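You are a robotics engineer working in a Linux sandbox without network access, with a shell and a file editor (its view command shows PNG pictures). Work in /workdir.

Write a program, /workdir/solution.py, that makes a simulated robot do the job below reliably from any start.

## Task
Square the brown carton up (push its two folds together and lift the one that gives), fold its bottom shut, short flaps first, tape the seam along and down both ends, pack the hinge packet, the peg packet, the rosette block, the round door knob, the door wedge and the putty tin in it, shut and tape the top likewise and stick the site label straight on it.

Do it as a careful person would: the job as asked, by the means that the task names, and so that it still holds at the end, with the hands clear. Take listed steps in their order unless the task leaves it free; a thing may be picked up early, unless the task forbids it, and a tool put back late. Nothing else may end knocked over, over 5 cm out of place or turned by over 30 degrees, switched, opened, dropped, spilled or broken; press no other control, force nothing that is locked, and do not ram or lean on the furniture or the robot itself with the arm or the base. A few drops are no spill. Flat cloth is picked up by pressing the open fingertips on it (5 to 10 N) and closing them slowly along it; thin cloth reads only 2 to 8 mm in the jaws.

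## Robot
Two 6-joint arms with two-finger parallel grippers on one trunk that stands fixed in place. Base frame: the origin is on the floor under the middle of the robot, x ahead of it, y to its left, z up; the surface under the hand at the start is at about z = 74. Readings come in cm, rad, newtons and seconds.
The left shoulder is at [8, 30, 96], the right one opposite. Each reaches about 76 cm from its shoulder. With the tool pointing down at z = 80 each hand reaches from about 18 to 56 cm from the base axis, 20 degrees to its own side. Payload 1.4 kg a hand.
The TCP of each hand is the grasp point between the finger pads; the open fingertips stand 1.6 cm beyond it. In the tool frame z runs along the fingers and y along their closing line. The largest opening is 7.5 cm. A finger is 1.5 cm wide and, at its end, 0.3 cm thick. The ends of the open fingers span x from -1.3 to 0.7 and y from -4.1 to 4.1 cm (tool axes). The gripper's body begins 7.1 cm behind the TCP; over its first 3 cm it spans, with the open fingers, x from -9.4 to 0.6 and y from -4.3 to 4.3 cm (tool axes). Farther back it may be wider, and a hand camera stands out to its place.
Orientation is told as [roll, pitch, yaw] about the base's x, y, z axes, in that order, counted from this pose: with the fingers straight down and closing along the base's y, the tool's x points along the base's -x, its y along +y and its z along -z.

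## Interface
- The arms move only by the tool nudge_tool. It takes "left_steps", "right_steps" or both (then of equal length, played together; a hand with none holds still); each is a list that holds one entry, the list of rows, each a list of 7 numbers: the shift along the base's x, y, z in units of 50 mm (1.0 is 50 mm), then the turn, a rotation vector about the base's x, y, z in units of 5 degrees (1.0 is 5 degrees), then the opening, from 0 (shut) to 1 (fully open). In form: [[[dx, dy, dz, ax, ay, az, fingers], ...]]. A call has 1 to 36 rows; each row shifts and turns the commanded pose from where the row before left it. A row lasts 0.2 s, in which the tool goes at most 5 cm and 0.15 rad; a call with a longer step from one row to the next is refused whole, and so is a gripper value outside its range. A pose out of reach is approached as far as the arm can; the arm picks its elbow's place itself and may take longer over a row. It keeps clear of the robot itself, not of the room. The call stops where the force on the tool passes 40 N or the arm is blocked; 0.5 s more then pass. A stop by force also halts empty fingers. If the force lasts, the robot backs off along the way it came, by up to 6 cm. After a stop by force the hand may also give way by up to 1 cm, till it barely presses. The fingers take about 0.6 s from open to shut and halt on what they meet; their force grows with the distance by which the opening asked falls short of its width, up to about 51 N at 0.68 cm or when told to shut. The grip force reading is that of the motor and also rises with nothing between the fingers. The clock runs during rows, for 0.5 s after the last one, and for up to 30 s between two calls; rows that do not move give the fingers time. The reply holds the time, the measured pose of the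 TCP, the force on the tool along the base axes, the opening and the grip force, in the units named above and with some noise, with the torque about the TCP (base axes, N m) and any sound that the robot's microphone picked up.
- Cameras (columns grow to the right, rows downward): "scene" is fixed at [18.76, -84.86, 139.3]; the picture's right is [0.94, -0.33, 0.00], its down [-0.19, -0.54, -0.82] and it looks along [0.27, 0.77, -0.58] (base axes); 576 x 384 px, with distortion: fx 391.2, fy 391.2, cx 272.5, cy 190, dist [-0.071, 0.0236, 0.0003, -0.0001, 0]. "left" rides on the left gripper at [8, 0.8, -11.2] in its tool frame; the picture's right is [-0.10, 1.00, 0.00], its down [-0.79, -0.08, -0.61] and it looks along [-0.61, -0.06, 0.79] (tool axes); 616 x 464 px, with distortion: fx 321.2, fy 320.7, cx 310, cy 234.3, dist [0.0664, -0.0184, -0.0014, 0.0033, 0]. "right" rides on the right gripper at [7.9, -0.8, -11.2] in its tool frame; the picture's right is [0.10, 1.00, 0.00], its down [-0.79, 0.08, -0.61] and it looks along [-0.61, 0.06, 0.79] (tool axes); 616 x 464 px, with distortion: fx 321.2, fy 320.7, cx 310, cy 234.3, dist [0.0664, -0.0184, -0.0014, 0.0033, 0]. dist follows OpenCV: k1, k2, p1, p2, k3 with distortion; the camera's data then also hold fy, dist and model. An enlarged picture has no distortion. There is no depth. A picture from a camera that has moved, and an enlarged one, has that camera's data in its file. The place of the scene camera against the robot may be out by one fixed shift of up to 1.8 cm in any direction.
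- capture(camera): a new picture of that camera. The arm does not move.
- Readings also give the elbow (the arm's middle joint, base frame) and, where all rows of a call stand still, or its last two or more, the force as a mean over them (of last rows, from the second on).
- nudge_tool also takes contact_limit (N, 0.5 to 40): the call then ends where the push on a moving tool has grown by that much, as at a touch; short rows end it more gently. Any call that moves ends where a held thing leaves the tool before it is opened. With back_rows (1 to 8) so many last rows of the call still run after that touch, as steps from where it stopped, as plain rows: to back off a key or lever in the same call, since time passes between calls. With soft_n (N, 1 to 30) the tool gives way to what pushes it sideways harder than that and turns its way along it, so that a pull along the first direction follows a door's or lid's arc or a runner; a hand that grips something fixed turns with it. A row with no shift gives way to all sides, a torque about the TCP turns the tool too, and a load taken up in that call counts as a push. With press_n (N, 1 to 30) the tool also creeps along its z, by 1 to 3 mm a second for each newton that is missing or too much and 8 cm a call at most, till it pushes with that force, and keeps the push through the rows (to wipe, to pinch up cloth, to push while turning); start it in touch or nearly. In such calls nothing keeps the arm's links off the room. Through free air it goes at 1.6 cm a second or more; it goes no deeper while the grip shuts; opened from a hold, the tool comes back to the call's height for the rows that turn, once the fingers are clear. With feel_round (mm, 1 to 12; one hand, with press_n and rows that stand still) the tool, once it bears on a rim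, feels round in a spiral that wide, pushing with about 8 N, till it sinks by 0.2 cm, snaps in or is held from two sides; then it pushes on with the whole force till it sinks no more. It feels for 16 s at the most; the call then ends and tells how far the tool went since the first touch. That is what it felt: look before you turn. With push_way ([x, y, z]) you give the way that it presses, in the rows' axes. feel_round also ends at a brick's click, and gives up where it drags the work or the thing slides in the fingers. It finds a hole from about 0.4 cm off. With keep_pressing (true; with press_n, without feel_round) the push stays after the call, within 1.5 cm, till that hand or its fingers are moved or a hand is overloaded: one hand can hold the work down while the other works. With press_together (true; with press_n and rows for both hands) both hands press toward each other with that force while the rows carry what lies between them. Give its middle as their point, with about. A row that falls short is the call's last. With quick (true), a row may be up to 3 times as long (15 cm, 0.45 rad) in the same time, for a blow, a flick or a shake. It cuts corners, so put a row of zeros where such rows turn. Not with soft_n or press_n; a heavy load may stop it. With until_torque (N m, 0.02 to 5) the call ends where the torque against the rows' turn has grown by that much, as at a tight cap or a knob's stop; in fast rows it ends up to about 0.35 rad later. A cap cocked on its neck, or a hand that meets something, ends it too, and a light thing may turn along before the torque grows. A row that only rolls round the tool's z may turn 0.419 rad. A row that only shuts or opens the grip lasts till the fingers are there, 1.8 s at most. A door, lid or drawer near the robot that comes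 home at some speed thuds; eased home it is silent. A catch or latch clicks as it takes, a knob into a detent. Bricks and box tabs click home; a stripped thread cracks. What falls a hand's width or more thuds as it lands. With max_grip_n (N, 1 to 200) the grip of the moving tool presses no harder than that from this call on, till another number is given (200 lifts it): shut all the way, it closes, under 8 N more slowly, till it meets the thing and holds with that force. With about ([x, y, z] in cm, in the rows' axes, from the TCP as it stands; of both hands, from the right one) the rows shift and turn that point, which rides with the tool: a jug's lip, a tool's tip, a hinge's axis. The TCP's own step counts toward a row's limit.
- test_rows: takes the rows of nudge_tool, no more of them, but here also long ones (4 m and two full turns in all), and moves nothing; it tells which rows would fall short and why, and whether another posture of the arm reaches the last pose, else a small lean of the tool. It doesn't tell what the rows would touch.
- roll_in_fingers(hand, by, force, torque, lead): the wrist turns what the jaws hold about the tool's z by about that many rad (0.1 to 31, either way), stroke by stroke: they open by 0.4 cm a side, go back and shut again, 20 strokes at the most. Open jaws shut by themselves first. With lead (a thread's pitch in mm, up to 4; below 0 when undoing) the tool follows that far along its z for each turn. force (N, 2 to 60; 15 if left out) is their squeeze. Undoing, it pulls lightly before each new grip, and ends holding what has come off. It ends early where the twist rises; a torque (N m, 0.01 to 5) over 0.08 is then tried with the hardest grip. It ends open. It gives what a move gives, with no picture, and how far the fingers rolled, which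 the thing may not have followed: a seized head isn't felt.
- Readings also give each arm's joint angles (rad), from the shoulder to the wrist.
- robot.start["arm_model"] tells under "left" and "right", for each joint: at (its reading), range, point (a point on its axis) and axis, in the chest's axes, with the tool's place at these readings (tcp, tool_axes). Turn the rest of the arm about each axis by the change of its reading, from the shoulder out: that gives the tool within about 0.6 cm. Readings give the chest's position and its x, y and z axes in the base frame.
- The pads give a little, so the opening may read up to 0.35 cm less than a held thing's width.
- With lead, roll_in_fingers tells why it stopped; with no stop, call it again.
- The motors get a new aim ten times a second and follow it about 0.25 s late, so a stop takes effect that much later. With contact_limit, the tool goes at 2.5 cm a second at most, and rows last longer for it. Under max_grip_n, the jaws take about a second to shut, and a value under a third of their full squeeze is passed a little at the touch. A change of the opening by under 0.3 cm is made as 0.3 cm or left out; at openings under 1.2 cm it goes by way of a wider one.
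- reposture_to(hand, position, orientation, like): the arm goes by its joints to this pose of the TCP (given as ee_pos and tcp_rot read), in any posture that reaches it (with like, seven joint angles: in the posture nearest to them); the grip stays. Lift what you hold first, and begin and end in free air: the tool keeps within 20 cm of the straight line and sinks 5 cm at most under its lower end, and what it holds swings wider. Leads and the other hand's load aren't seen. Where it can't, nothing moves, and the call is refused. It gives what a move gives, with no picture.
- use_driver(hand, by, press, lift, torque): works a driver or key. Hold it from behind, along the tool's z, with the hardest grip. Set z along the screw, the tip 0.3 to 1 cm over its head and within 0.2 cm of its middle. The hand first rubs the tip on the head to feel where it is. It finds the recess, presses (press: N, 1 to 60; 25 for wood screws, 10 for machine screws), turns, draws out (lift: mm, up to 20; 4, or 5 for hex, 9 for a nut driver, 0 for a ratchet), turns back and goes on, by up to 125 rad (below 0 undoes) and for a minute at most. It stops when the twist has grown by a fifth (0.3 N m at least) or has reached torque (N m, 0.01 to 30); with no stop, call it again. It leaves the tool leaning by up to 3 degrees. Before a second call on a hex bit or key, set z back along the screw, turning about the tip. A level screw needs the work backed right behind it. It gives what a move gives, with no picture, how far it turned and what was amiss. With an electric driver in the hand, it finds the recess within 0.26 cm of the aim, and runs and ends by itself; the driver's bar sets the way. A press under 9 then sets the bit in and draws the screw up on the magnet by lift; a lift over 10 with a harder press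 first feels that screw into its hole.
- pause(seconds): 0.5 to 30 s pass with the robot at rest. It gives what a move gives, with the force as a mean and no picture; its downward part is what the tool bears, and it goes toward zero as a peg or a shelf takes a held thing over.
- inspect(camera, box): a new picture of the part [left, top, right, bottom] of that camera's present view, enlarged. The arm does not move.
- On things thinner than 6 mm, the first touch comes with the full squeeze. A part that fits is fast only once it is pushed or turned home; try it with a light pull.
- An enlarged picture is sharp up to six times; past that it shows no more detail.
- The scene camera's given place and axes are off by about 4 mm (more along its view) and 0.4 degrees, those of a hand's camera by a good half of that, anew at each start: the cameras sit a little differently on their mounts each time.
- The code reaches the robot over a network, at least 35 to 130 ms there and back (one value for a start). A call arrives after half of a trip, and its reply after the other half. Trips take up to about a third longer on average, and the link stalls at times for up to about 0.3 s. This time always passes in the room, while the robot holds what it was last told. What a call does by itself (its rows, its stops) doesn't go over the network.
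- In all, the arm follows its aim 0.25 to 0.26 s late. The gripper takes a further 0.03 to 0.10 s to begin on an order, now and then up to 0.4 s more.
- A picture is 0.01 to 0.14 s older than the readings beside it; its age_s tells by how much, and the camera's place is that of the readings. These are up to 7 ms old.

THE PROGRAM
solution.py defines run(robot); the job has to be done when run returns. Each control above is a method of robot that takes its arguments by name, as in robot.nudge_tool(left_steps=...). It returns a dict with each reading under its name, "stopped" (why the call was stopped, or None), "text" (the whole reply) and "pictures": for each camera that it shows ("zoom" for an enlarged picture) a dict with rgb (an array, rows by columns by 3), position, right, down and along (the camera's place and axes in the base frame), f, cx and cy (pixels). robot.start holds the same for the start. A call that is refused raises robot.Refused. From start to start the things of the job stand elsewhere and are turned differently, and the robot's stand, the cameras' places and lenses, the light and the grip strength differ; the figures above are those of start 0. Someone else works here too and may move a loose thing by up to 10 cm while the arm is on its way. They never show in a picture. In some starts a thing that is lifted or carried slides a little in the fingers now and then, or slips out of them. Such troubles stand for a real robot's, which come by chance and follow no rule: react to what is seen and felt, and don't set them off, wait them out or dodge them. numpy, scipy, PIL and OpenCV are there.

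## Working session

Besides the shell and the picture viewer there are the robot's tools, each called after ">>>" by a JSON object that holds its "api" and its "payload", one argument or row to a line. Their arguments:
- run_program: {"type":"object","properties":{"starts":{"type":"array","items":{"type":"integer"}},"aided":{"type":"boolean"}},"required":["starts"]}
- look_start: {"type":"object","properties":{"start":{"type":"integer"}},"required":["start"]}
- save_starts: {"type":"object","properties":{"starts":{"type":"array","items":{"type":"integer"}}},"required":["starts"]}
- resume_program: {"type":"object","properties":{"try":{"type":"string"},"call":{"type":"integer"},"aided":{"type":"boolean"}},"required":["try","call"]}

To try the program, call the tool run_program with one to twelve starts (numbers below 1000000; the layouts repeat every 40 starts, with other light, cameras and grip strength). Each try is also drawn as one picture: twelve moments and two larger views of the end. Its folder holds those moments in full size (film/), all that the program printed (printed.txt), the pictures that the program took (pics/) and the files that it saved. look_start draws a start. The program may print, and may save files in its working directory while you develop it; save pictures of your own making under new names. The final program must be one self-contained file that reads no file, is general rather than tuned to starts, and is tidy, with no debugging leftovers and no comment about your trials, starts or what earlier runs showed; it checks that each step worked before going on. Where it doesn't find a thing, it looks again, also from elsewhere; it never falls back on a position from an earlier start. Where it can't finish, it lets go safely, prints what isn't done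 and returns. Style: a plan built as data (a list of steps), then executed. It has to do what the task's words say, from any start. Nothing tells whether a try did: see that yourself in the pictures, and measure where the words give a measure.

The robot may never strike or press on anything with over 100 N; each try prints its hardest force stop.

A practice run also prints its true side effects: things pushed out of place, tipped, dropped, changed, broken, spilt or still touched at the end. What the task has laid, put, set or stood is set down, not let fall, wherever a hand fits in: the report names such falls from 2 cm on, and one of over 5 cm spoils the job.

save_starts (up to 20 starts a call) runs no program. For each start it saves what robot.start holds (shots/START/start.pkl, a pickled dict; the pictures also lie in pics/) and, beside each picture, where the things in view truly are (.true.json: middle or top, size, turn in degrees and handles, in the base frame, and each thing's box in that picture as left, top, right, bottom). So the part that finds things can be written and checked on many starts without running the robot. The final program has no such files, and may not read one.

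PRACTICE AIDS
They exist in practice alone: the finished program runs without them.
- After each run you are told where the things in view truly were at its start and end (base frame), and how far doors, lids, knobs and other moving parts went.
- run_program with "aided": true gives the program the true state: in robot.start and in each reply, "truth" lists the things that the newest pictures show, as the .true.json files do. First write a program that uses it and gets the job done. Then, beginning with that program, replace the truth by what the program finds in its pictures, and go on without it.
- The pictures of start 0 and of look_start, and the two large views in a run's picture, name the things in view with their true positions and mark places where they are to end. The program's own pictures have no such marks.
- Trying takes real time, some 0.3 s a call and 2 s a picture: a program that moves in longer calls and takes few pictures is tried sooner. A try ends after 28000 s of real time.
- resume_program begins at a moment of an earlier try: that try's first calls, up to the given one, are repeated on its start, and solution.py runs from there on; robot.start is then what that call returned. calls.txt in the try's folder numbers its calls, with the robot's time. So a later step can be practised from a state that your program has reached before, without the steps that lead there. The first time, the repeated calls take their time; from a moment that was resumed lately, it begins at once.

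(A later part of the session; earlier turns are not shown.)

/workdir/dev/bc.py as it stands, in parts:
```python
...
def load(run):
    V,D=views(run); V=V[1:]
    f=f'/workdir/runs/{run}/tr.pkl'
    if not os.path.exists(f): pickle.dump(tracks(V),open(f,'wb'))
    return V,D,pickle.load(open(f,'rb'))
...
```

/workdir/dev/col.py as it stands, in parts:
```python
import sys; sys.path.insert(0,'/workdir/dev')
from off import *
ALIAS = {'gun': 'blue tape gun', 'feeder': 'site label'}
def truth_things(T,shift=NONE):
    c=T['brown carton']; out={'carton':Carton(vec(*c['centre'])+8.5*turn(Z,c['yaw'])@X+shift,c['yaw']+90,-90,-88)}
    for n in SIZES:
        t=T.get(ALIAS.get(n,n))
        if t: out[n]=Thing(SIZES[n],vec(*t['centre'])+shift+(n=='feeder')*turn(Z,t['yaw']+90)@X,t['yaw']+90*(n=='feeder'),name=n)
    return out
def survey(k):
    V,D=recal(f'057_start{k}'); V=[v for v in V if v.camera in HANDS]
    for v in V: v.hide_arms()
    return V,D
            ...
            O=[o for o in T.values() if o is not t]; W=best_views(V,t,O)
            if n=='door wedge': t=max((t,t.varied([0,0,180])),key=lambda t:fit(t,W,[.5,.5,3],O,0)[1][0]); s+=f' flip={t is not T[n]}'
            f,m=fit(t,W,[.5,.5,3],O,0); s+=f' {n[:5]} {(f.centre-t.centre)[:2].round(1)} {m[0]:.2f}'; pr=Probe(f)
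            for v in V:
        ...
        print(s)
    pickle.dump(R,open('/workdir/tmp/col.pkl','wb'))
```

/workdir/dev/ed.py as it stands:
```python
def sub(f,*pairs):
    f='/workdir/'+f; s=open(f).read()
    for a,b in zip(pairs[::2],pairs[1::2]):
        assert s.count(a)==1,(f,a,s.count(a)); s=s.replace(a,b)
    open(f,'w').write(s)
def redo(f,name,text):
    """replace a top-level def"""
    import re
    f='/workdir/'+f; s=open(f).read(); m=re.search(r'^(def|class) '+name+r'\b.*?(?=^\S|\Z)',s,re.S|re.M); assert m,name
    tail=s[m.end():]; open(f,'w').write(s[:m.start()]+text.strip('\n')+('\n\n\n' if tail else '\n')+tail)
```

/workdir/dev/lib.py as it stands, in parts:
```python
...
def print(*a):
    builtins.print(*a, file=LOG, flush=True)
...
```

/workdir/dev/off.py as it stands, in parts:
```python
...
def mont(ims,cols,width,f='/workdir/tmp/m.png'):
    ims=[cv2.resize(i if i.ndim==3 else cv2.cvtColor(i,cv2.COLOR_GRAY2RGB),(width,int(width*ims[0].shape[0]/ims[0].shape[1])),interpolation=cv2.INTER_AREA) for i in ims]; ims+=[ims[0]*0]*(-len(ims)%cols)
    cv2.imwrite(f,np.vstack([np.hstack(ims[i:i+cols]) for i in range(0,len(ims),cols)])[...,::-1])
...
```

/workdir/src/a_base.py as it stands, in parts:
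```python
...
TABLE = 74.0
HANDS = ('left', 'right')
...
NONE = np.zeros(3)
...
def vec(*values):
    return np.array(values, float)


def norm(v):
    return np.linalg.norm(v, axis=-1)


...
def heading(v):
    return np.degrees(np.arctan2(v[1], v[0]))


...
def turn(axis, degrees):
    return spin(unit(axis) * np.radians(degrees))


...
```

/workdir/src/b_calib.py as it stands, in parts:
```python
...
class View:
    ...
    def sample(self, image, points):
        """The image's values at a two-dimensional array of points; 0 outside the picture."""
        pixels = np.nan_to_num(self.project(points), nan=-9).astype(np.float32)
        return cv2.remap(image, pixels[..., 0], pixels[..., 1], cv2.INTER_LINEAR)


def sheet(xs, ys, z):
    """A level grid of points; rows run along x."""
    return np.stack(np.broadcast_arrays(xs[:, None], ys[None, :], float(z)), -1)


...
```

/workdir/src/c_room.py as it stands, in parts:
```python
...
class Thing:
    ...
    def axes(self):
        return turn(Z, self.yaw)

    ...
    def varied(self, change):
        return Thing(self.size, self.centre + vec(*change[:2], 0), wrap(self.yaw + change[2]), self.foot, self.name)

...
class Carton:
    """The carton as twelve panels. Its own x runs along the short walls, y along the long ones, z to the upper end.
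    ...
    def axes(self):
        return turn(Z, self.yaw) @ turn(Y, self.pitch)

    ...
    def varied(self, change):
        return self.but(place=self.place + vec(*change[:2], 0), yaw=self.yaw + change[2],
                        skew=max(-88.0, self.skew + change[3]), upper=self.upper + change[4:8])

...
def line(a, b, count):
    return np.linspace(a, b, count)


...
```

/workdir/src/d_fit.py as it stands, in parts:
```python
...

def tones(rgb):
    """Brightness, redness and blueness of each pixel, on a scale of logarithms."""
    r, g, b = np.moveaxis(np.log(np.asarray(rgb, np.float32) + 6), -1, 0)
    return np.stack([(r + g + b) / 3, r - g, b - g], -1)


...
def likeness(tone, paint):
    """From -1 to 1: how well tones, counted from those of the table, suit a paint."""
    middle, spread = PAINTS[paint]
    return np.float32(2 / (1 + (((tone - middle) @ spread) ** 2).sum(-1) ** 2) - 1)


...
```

View /workdir/tmp/m.png

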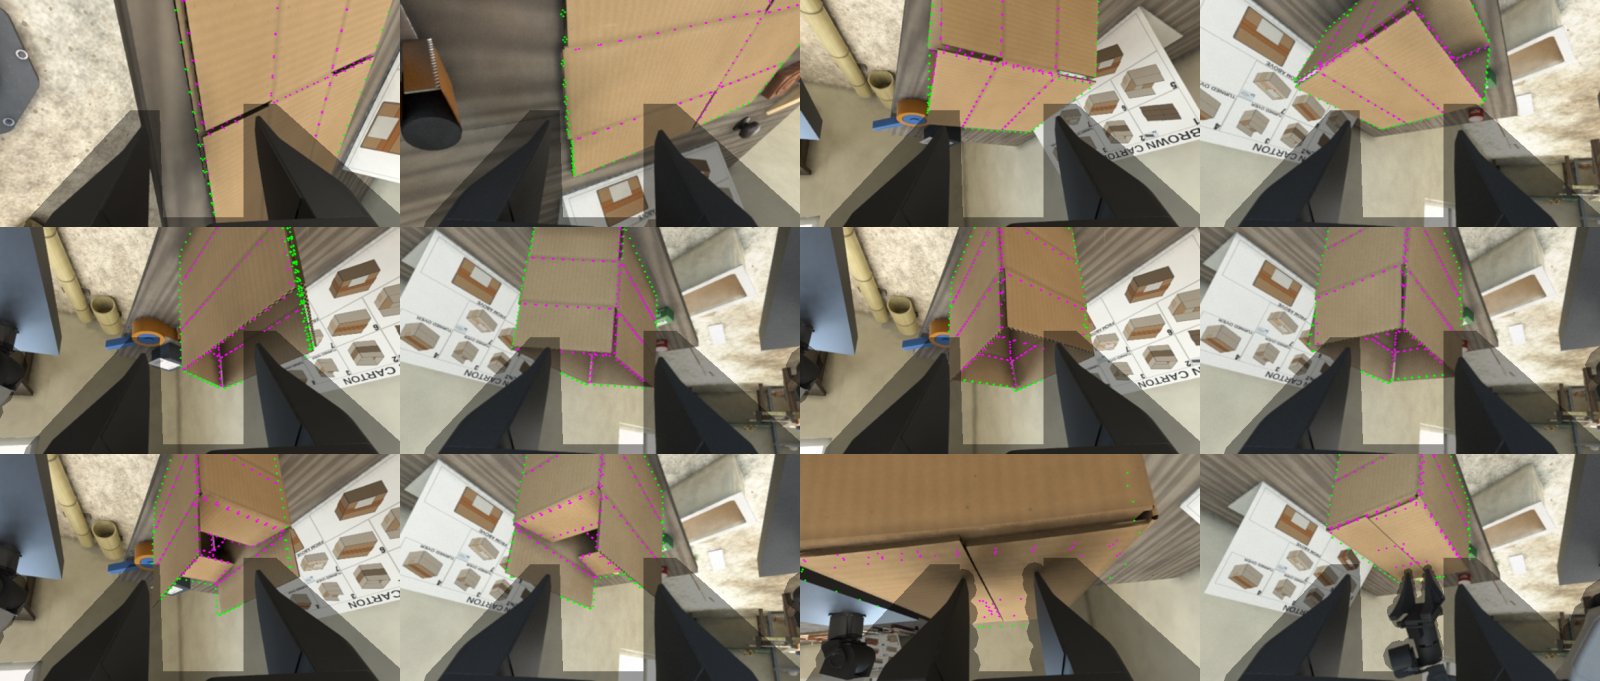

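```bash
cd /workdir && python3 - <<'E'
import sys; sys.path.insert(0,'/workdir/dev')
from ed import *
sub('dev/col.py','''def truth_things(T,shift=NONE):
    c=T['brown carton']; out={'carton':Carton(vec(*c['centre'])+8.5*turn(Z,c['yaw'])@X+shift,c['yaw']+90,-90,-88)}''','''def truth_things(T,tf=(0,0,0)):
    F=turn(Z,tf[2]); M=lambda p:F@p+vec(*tf[:2],0)
    c=T['brown carton']; out={'carton':Carton(M(vec(*c['centre'])+8.5*turn(Z,c['yaw'])@X),c['yaw']+90+tf[2],-90,-88)}''',
'''vec(*t['centre'])+shift+(n=='feeder')*turn(Z,t['yaw']+90)@X,t['yaw']+90*(n=='feeder'),name=n)''','''M(vec(*t['centre'])+(n=='feeder')*turn(Z,t['yaw']+90)@X),t['yaw']+90*(n=='feeder')+tf[2],name=n)''',
'''sh=f.place-c.place; T=truth_things(D['truth'],sh); s=f'{k} shift {sh[:2].round(1)} {f.yaw-c.yaw:.1f} q{m[0]:.2f} |\'''','''tf=np.r_[(f.place-turn(Z,f.yaw-c.yaw)@c.place)[:2],f.yaw-c.yaw]; T=truth_things(D['truth'],tf); s=f'{k} tf {tf.round(1)} |'; TF[k]=tf''',
"    R=[]\n","    R=[]; TF={}\n","    pickle.dump(R,","    pickle.dump(TF,open('/workdir/tmp/tf.pkl','wb')); pickle.dump(R,",
"""            if n=='door wedge': t=max((t,t.varied([0,0,180])),key=lambda t:fit(t,W,[.5,.5,3],O,0)[1][0]); s+=f' flip={t is not T[n]}'\n""","",
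"s+=f' {n[:5]} {(f.centre-t.centre)[:2].round(1)} {m[0]:.2f}'","s+=f' {n[:3]} {(t.axes.T@(f.centre-t.centre))[0 if n!=\"carton\" else 1]:.1f},{(t.axes.T@(f.centre-t.centre))[1]:.1f},{f.yaw-t.yaw:.0f}'")
E
python3 dev/col.py; cat > tmp/a.py <<'E'
import pickle,numpy as np,cv2
np.set_printoptions(precision=2,suppress=True,linewidth=170)
R=pickle.load(open('/workdir/tmp/col.pkl','rb'))
K=np.array([r[0] for r in R]); C=np.array([r[1] for r in R]); I=np.array([r[2] for r in R]); P=np.array([str(r[3]) for r in R]); W=np.array([r[4] for r in R]); T=np.array([r[5] for r in R])
for k in range(10): print(k,*[(np.median(T[(K==k)&(C==c)&(P==p)],0)) for c in('left','right') for p in('table','finger','card')])
for ref in ('none','table','finger','card'):
    D=T.copy()
    if ref!='none':
        for k in range(10):
            for c in('left','right'):
                m=(K==k)&(C==c); D[m]-=np.median(T[m&(P==ref)],0)
    print(ref)
    for p in sorted(set(P)):
        m=P==p; med=np.array([np.median(D[m&(K==k)&(C==c)],0) for k in range(10) for c in('left','right') if (m&(K==k)&(C==c)).sum()>5])
        print('   %-9s'%p,np.median(med,0),'between',med.std(0),'all',np.percentile(D[m],10,0),np.percentile(D[m],90,0))
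E
python3 tmp/a.py
```

```text
0 tf [-1.6  0.2  0.3] | car -0.0,-0.0,0 hin -0.0,-0.0,0 peg -0.0,0.1,-0 ros -0.1,-0.1,0 rou -0.0,-0.1,-1 doo -0.0,0.0,0 put -0.0,-0.1,1 gun 0.3,0.1,-1 fee 0.0,-0.3,1
1 tf [ 0.2 -0.2  1.3] | car 0.0,0.0,0 hin 0.1,-0.0,-0 peg -0.0,0.2,-1 ros 0.2,-0.1,0 rou 0.3,-0.4,-0 doo -0.2,-0.1,-1 put 0.2,-0.1,1 gun 0.3,0.1,-1 fee 0.1,-0.2,0
2 tf [-1.2  0.1  1.1] | car 0.1,0.1,-0 hin 0.2,0.1,-0 peg -0.4,0.1,0 ros -0.0,-0.3,0 rou 0.2,-0.1,-0 doo 0.0,-0.3,1 put 0.2,0.3,-0 gun 0.2,0.1,-1 fee -0.0,-0.2,0
3 tf [ 0.2 -0.9  1.8] | car 0.0,0.0,0 hin 0.1,0.4,-1 peg -0.1,0.5,-0 ros -0.5,0.5,-0 rou 0.4,-0.2,-1 doo -0.4,0.1,-0 put 0.5,-0.5,-1 gun -0.4,0.0,2 fee -0.5,-0.2,-1
4 tf [-0.6 -0.6  1.8] | car 0.0,0.0,0 hin 0.1,0.2,1 peg -0.2,-0.1,-2 ros 0.1,-0.2,-0 rou 0.5,-0.4,-0 doo 0.2,-0.1,0 put -0.4,-0.3,1 gun 0.3,0.0,2 fee -0.0,-0.1,0
5 tf [-0.1  0.2 -1.7] | car 0.0,0.0,-0 hin -0.0,-0.0,-0 peg 0.1,0.2,-0 ros -0.7,-1.4,1 rou -0.2,0.1,-3 doo -0.1,-0.2,-0 put -0.0,-0.1,-1 gun 0.1,0.2,-1 fee -0.3,-0.2,1
6 tf [-0.7 -0.8  2. ] | car 0.0,0.0,-0 hin 0.1,-0.3,-0 peg 0.4,0.1,-0 ros 0.1,0.1,-1 rou 0.4,-0.1,0 doo 0.2,0.0,0 put -0.2,0.2,1 gun -0.1,0.3,-1 fee -0.6,0.1,-1
7 tf [-0.1 -0.2 -1. ] | car -0.0,-0.0,-0 hin -0.0,-0.0,-0 peg -0.5,-0.1,1 ros -0.1,-0.0,0 rou 0.1,-0.1,0 doo 0.1,0.1,-4 put -0.0,-0.1,-2 gun 0.3,0.0,3 fee -0.3,0.1,-0
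8 tf [-1.   0.3 -1.2] | car 0.0,0.0,0 hin 0.1,-0.2,-0 peg 0.2,-0.0,1 ros -0.3,-0.3,-0 rou -0.1,0.3,4 doo -0.0,-0.3,1 put 0.0,0.2,-1 gun 0.4,0.2,-0 fee 0.2,-0.2,1
9 tf [-1.3 -0.1 -0. ] | car 0.0,0.0,-0 hin -0.3,0.2,1 peg -0.0,0.4,-0 ros -0.5,0.4,-1 rou -0.2,-0.8,3 doo 0.3,0.3,-0 put -0.3,0.7,-3 gun 0.6,0.0,-1 fee 1.0,-0.4,1
0 [ 4.59  0.   -0.11] [ 4.01 -0.07 -0.01] [ 4.8   0.11 -0.3 ] [ 4.59  0.   -0.11] [ 4.03 -0.11  0.04] [ 4.81  0.12 -0.3 ]
1 [ 4.84  0.08 -0.13] [ 4.3   0.02 -0.04] [ 5.05  0.18 -0.31] [ 4.84  0.07 -0.13] [ 4.31 -0.04  0.02] [ 5.03  0.17 -0.3 ]
2 [ 4.75  0.09 -0.15] [ 4.17  0.02 -0.05] [ 4.97  0.18 -0.33] [ 4.84  0.09 -0.04] [4.33 0.   0.07] [ 5.08  0.2  -0.26]
3 [ 4.66  0.06 -0.1 ] [ 4.13  0.01 -0.03] [ 4.94  0.18 -0.3 ] [ 4.79  0.05 -0.07] [ 4.35 -0.06  0.07] [ 5.09  0.16 -0.28]
4 [ 4.68  0.01 -0.05] [ 4.12 -0.05  0.04] [ 4.98  0.12 -0.24] [ 4.65  0.03 -0.07] [ 4.23 -0.07  0.07] [ 4.93  0.13 -0.26]
5 [ 4.6   0.06 -0.11] [ 3.94 -0.03  0.  ] [ 4.9   0.16 -0.3 ] [ 4.49  0.09 -0.11] [ 4.07 -0.04  0.05] [ 4.81  0.2  -0.3 ]
6 [ 4.37  0.05 -0.14] [ 3.93 -0.02 -0.05] [ 4.78  0.16 -0.31] [ 4.56  0.08 -0.14] [ 4.15  0.   -0.03] [ 4.94  0.18 -0.31]
7 [ 4.31  0.1  -0.18] [ 3.8   0.02 -0.09] [ 4.68  0.22 -0.38] [ 4.51  0.09 -0.14] [ 4.03  0.   -0.02] [ 4.91  0.2  -0.34]
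8 [ 4.49  0.11 -0.14] [ 3.91  0.04 -0.06] [ 4.8   0.22 -0.34] [ 4.57  0.07 -0.14] [ 4.17 -0.03  0.  ] [ 4.9   0.18 -0.32]
9 [ 4.58  0.06 -0.1 ] [ 3.99  0.   -0.02] [ 4.83  0.17 -0.3 ] [ 4.6  -0.01 -0.02] [ 4.03 -0.1   0.1 ] [ 4.76  0.12 -0.25]
none
   black     [ 4.01  0.08 -0.09] between [0.14 0.04 0.04] all [ 3.5   0.   -0.16] [4.43 0.14 0.  ]
   blue      [ 4.49 -0.22  0.29] between [0.15 0.07 0.06] all [ 4.09 -0.47 -0.12] [4.78 0.17 0.44]
   card      [ 4.9   0.17 -0.3 ] between [0.11 0.03 0.03] all [ 4.73  0.12 -0.34] [ 5.07  0.21 -0.25]
   finger    [ 4.09 -0.02 -0.01] between [0.15 0.04 0.05] all [ 3.83 -0.1  -0.07] [4.36 0.03 0.08]
   green     [ 4.3  -0.34 -0.33] between [0.24 0.08 0.05] all [ 3.83 -0.48 -0.46] [ 4.82 -0.1  -0.17]
   mahogany  [ 4.32  0.3  -0.27] between [0.17 0.03 0.05] all [ 3.94  0.18 -0.36] [ 4.72  0.37 -0.16]
   orange    [ 4.26  0.36 -0.71] between [0.21 0.04 0.09] all [ 3.84  0.22 -0.88] [ 4.73  0.43 -0.29]
   pine      [ 4.88  0.13 -0.27] between [0.14 0.03 0.04] all [ 4.43  0.07 -0.35] [ 5.21  0.18 -0.21]
   red       [ 4.52  0.6  -0.16] between [0.19 0.16 0.05] all [ 3.93  0.19 -0.31] [ 4.91  1.   -0.09]
   table     [ 4.59  0.07 -0.11] between [0.14 0.04 0.04] all [ 4.35  0.   -0.17] [ 4.81  0.11 -0.05]
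   white     [ 5.31 -0.01 -0.01] between [0.14 0.03 0.03] all [ 4.87 -0.07 -0.05] [5.5  0.03 0.05]
table
   black     [-0.66  0.01  0.02] between [0.09 0.01 0.02] all [-1.13 -0.03 -0.03] [-0.25  0.07  0.09]
   blue      [-0.11 -0.27  0.4 ] between [0.04 0.06 0.05] all [-0.51 -0.53  0.01] [0.06 0.1  0.54]
   card      [ 0.28  0.11 -0.19] between [0.07 0.01 0.01] all [ 0.16  0.09 -0.21] [ 0.4   0.12 -0.17]
   finger    [-0.53 -0.08  0.11] between [0.07 0.02 0.03] all [-0.72 -0.13  0.05] [-0.33 -0.06  0.18]
   green     [-0.36 -0.41 -0.23] between [0.15 0.07 0.04] all [-0.74 -0.54 -0.35] [ 0.14 -0.17 -0.06]
   mahogany  [-0.26  0.24 -0.16] between [0.1  0.02 0.03] all [-0.62  0.12 -0.22] [ 0.03  0.3  -0.05]
   orange    [-0.4   0.29 -0.6 ] between [0.14 0.02 0.07] all [-0.72  0.16 -0.76] [ 0.04  0.36 -0.18]
   pine      [ 0.22  0.07 -0.16] between [0.13 0.02 0.03] all [-0.18  0.03 -0.24] [ 0.59  0.11 -0.11]
   red       [-0.13  0.53 -0.06] between [0.12 0.14 0.03] all [-0.63  0.13 -0.19] [0.31 0.94 0.01]
   table     [0. 0. 0.] between [0. 0. 0.] all [-0.15 -0.02 -0.02] [0.14 0.02 0.02]
   white     [ 0.63 -0.07  0.1 ] between [0.12 0.01 0.02] all [ 0.24 -0.1   0.05] [ 0.88 -0.05  0.13]
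finger
   black     [-0.15  0.1  -0.08] between [0.08 0.02 0.03] all [-0.6   0.05 -0.15] [ 0.29  0.15 -0.02]
   blue      [ 0.41 -0.19  0.28] between [0.08 0.07 0.06] all [ 0.   -0.44 -0.12] [0.59 0.19 0.43]
   card      [ 0.79  0.19 -0.3 ] between [0.07 0.02 0.03] all [ 0.68  0.16 -0.34] [ 0.93  0.22 -0.26]
   finger    [0. 0. 0.] between [0. 0. 0.] all [-0.17 -0.05 -0.05] [0.18 0.03 0.07]
   green     [ 0.18 -0.33 -0.34] between [0.13 0.08 0.03] all [-0.21 -0.46 -0.44] [ 0.68 -0.08 -0.18]
   mahogany  [ 0.25  0.33 -0.27] between [0.1  0.02 0.03] all [-0.1   0.2  -0.33] [ 0.56  0.38 -0.15]
   orange    [ 0.15  0.38 -0.7 ] between [0.12 0.02 0.06] all [-0.22  0.25 -0.87] [ 0.57  0.44 -0.3 ]
   pine      [ 0.76  0.15 -0.27] between [0.12 0.02 0.03] all [ 0.35  0.11 -0.33] [ 1.12  0.19 -0.2 ]
   red       [ 0.41  0.63 -0.16] between [0.11 0.13 0.03] all [-0.09  0.21 -0.29] [ 0.83  1.02 -0.08]
   table     [ 0.53  0.08 -0.11] between [0.07 0.02 0.03] all [ 0.34  0.06 -0.16] [ 0.68  0.12 -0.07]
   white     [ 1.19  0.01 -0.01] between [0.13 0.02 0.03] all [ 0.73 -0.02 -0.07] [1.39 0.05 0.03]
card
   black     [-0.95 -0.1   0.21] between [0.08 0.01 0.01] all [-1.4  -0.13  0.16] [-0.52 -0.04  0.27]
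   blue      [-0.39 -0.39  0.59] between [0.08 0.06 0.05] all [-0.78 -0.64  0.2 ] [-0.2  -0.01  0.73]
   card      [0. 0. 0.] between [0. 0. 0.] all [-0.09 -0.01 -0.01] [0.08 0.01 0.01]
   finger    [-0.79 -0.19  0.3 ] between [0.07 0.02 0.03] all [-0.99 -0.24  0.24] [-0.62 -0.16  0.37]
   green     [-0.64 -0.51 -0.03] between [0.15 0.07 0.04] all [-1.02 -0.65 -0.16] [-0.14 -0.27  0.12]
   mahogany  [-0.57  0.13  0.04] between [0.1  0.02 0.03] all [-0.89  0.01 -0.03] [-0.25  0.19  0.14]
   orange    [-0.67  0.19 -0.4 ] between [0.16 0.02 0.08] all [-1.02  0.05 -0.57] [-0.22  0.25  0.02]
   pine      [-0.03 -0.04  0.03] between [0.09 0.02 0.02] all [-0.46 -0.07 -0.05] [0.3  0.01 0.08]
   red       [-0.43  0.43  0.14] between [0.13 0.15 0.03] all [-0.92  0.02  0.  ] [0.02 0.84 0.2 ]
   table     [-0.28 -0.11  0.19] between [0.07 0.01 0.01] all [-0.47 -0.13  0.17] [-0.12 -0.09  0.22]
   white     [ 0.34 -0.18  0.29] between [0.12 0.01 0.02] all [-0.06 -0.2   0.26] [ 0.59 -0.15  0.32]
```

```bash
cd /workdir && python3 - <<'E'
import sys; sys.path.insert(0,'/workdir/dev')
from ed import *
sub('src/d_fit.py','''def tones(rgb):''','''# Each paint: its tones less those of the table, then how much its brightness, strength and hue may differ.
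PAINTS = {'table': (-0.1, 0.001, 0, 0.45, 0.06, 0.07), 'card': (0.1, 0.12, -0.22, 1.0, 0.13, 0.06),
          'blue': (-0.15, -0.35, 0.45, 1.0, 0.35, 0.2), 'green': (-0.3, -0.42, -0.23, 1.0, 0.3, 0.17),
          'mahogany': (-0.3, 0.24, -0.16, 0.8, 0.13, 0.065), 'orange': (-0.3, 0.3, -0.62, 1.0, 0.3, 0.12),
          'pine': (0.3, 0.07, -0.16, 0.6, 0.1, 0.05), 'red': (-0.15, 0.65, -0.07, 1.0, 0.45, 0.13),
          'black': (-0.85, 0.01, 0.02, 0.5, 0.12, 0.12), 'white': (0.7, -0.07, 0.1, 0.35, 0.08, 0.08)}


def tones(rgb):''','''    middle, spread = PAINTS[paint]
    return np.float32(2 / (1 + (((tone - middle) @ spread) ** 2).sum(-1) ** 2) - 1)''','''    middle, leeway = np.reshape(PAINTS[paint], (2, 3))
    off = (tone - np.float32(middle)) @ np.float32(turn(X, heading(middle[1:])) / leeway)
    return 2 / (1 + (off ** 2).sum(-1) ** 2) - 1''')
E
cat > src/d_see.py <<'E'


# ---------------------------------------------------------------- finding the things

CELL = 0.4
AHEAD, ACROSS = np.arange(12, 80, CELL), np.arange(-76, 76, CELL)


def table_tones(views):
    """The tones of the table in one camera's pictures: of all that lies on it, it is the plainest."""
    grid = sheet(line(40, 66, 27), line(-45, 60, 100), TABLE)
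    seen = np.vstack([tones(view.sample(view.rgb, grid))[view.sample(view.free, grid) > 250] for view in views])
    middle = np.median(seen[seen[:, 1] - seen[:, 2] < np.median(seen[:, 1] - seen[:, 2])], 0)
    for _ in range(3):
        middle = np.median(seen[norm(seen[:, 1:] - middle[1:]) < 0.07], 0)
    return middle


def from_above(views, z):
    """The tones that most pictures agree on at a height, on a level grid; not a number where none shows it."""
    grid = sheet(AHEAD, ACROSS, z)
    steep = [norm(grid - view.eye) < 3 * (view.eye[2] - z) for view in views]
    layers = np.ma.masked_invalid([np.where((ok & (view.sample(view.free, grid) > 250))[..., None],
                                            tones(view.sample(view.rgb, grid)) - view.table, np.nan) for view, ok in zip(views, steep)])
    return np.ma.median(layers, 0).filled(np.nan)
E
cat > tmp/a.py <<'E'
import sys; sys.path.insert(0,'/workdir/dev')
from col import *
ims=[]
for k in range(10):
    V,D=survey(k)
    for h in HANDS:
        t=table_tones([v for v in V if v.camera==h])
        for v in V:
            if v.camera==h: v.table=t
    t0=time.time(); M=from_above(V,74); 
    b=M[...,0]+4.6; g=b-(M[...,1]+M[...,2]-.05)/3; im=np.nan_to_num(np.clip(np.exp(np.stack([g+M[...,1]+.07,g,g+M[...,2]-.11],-1)),0,255)).astype(np.uint8)
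    L=np.nan_to_num(likeness(M,'table'))*127+128
    ims+=[im[::-1,::-1].copy(),L[::-1,::-1].astype(np.uint8).copy()]
print(t,time.time()-t0)
mont(ims,4,380)
E
python3 tmp/a.py
```

```text
[ 4.53 -0.01 -0.03] 0.20422697067260742
```

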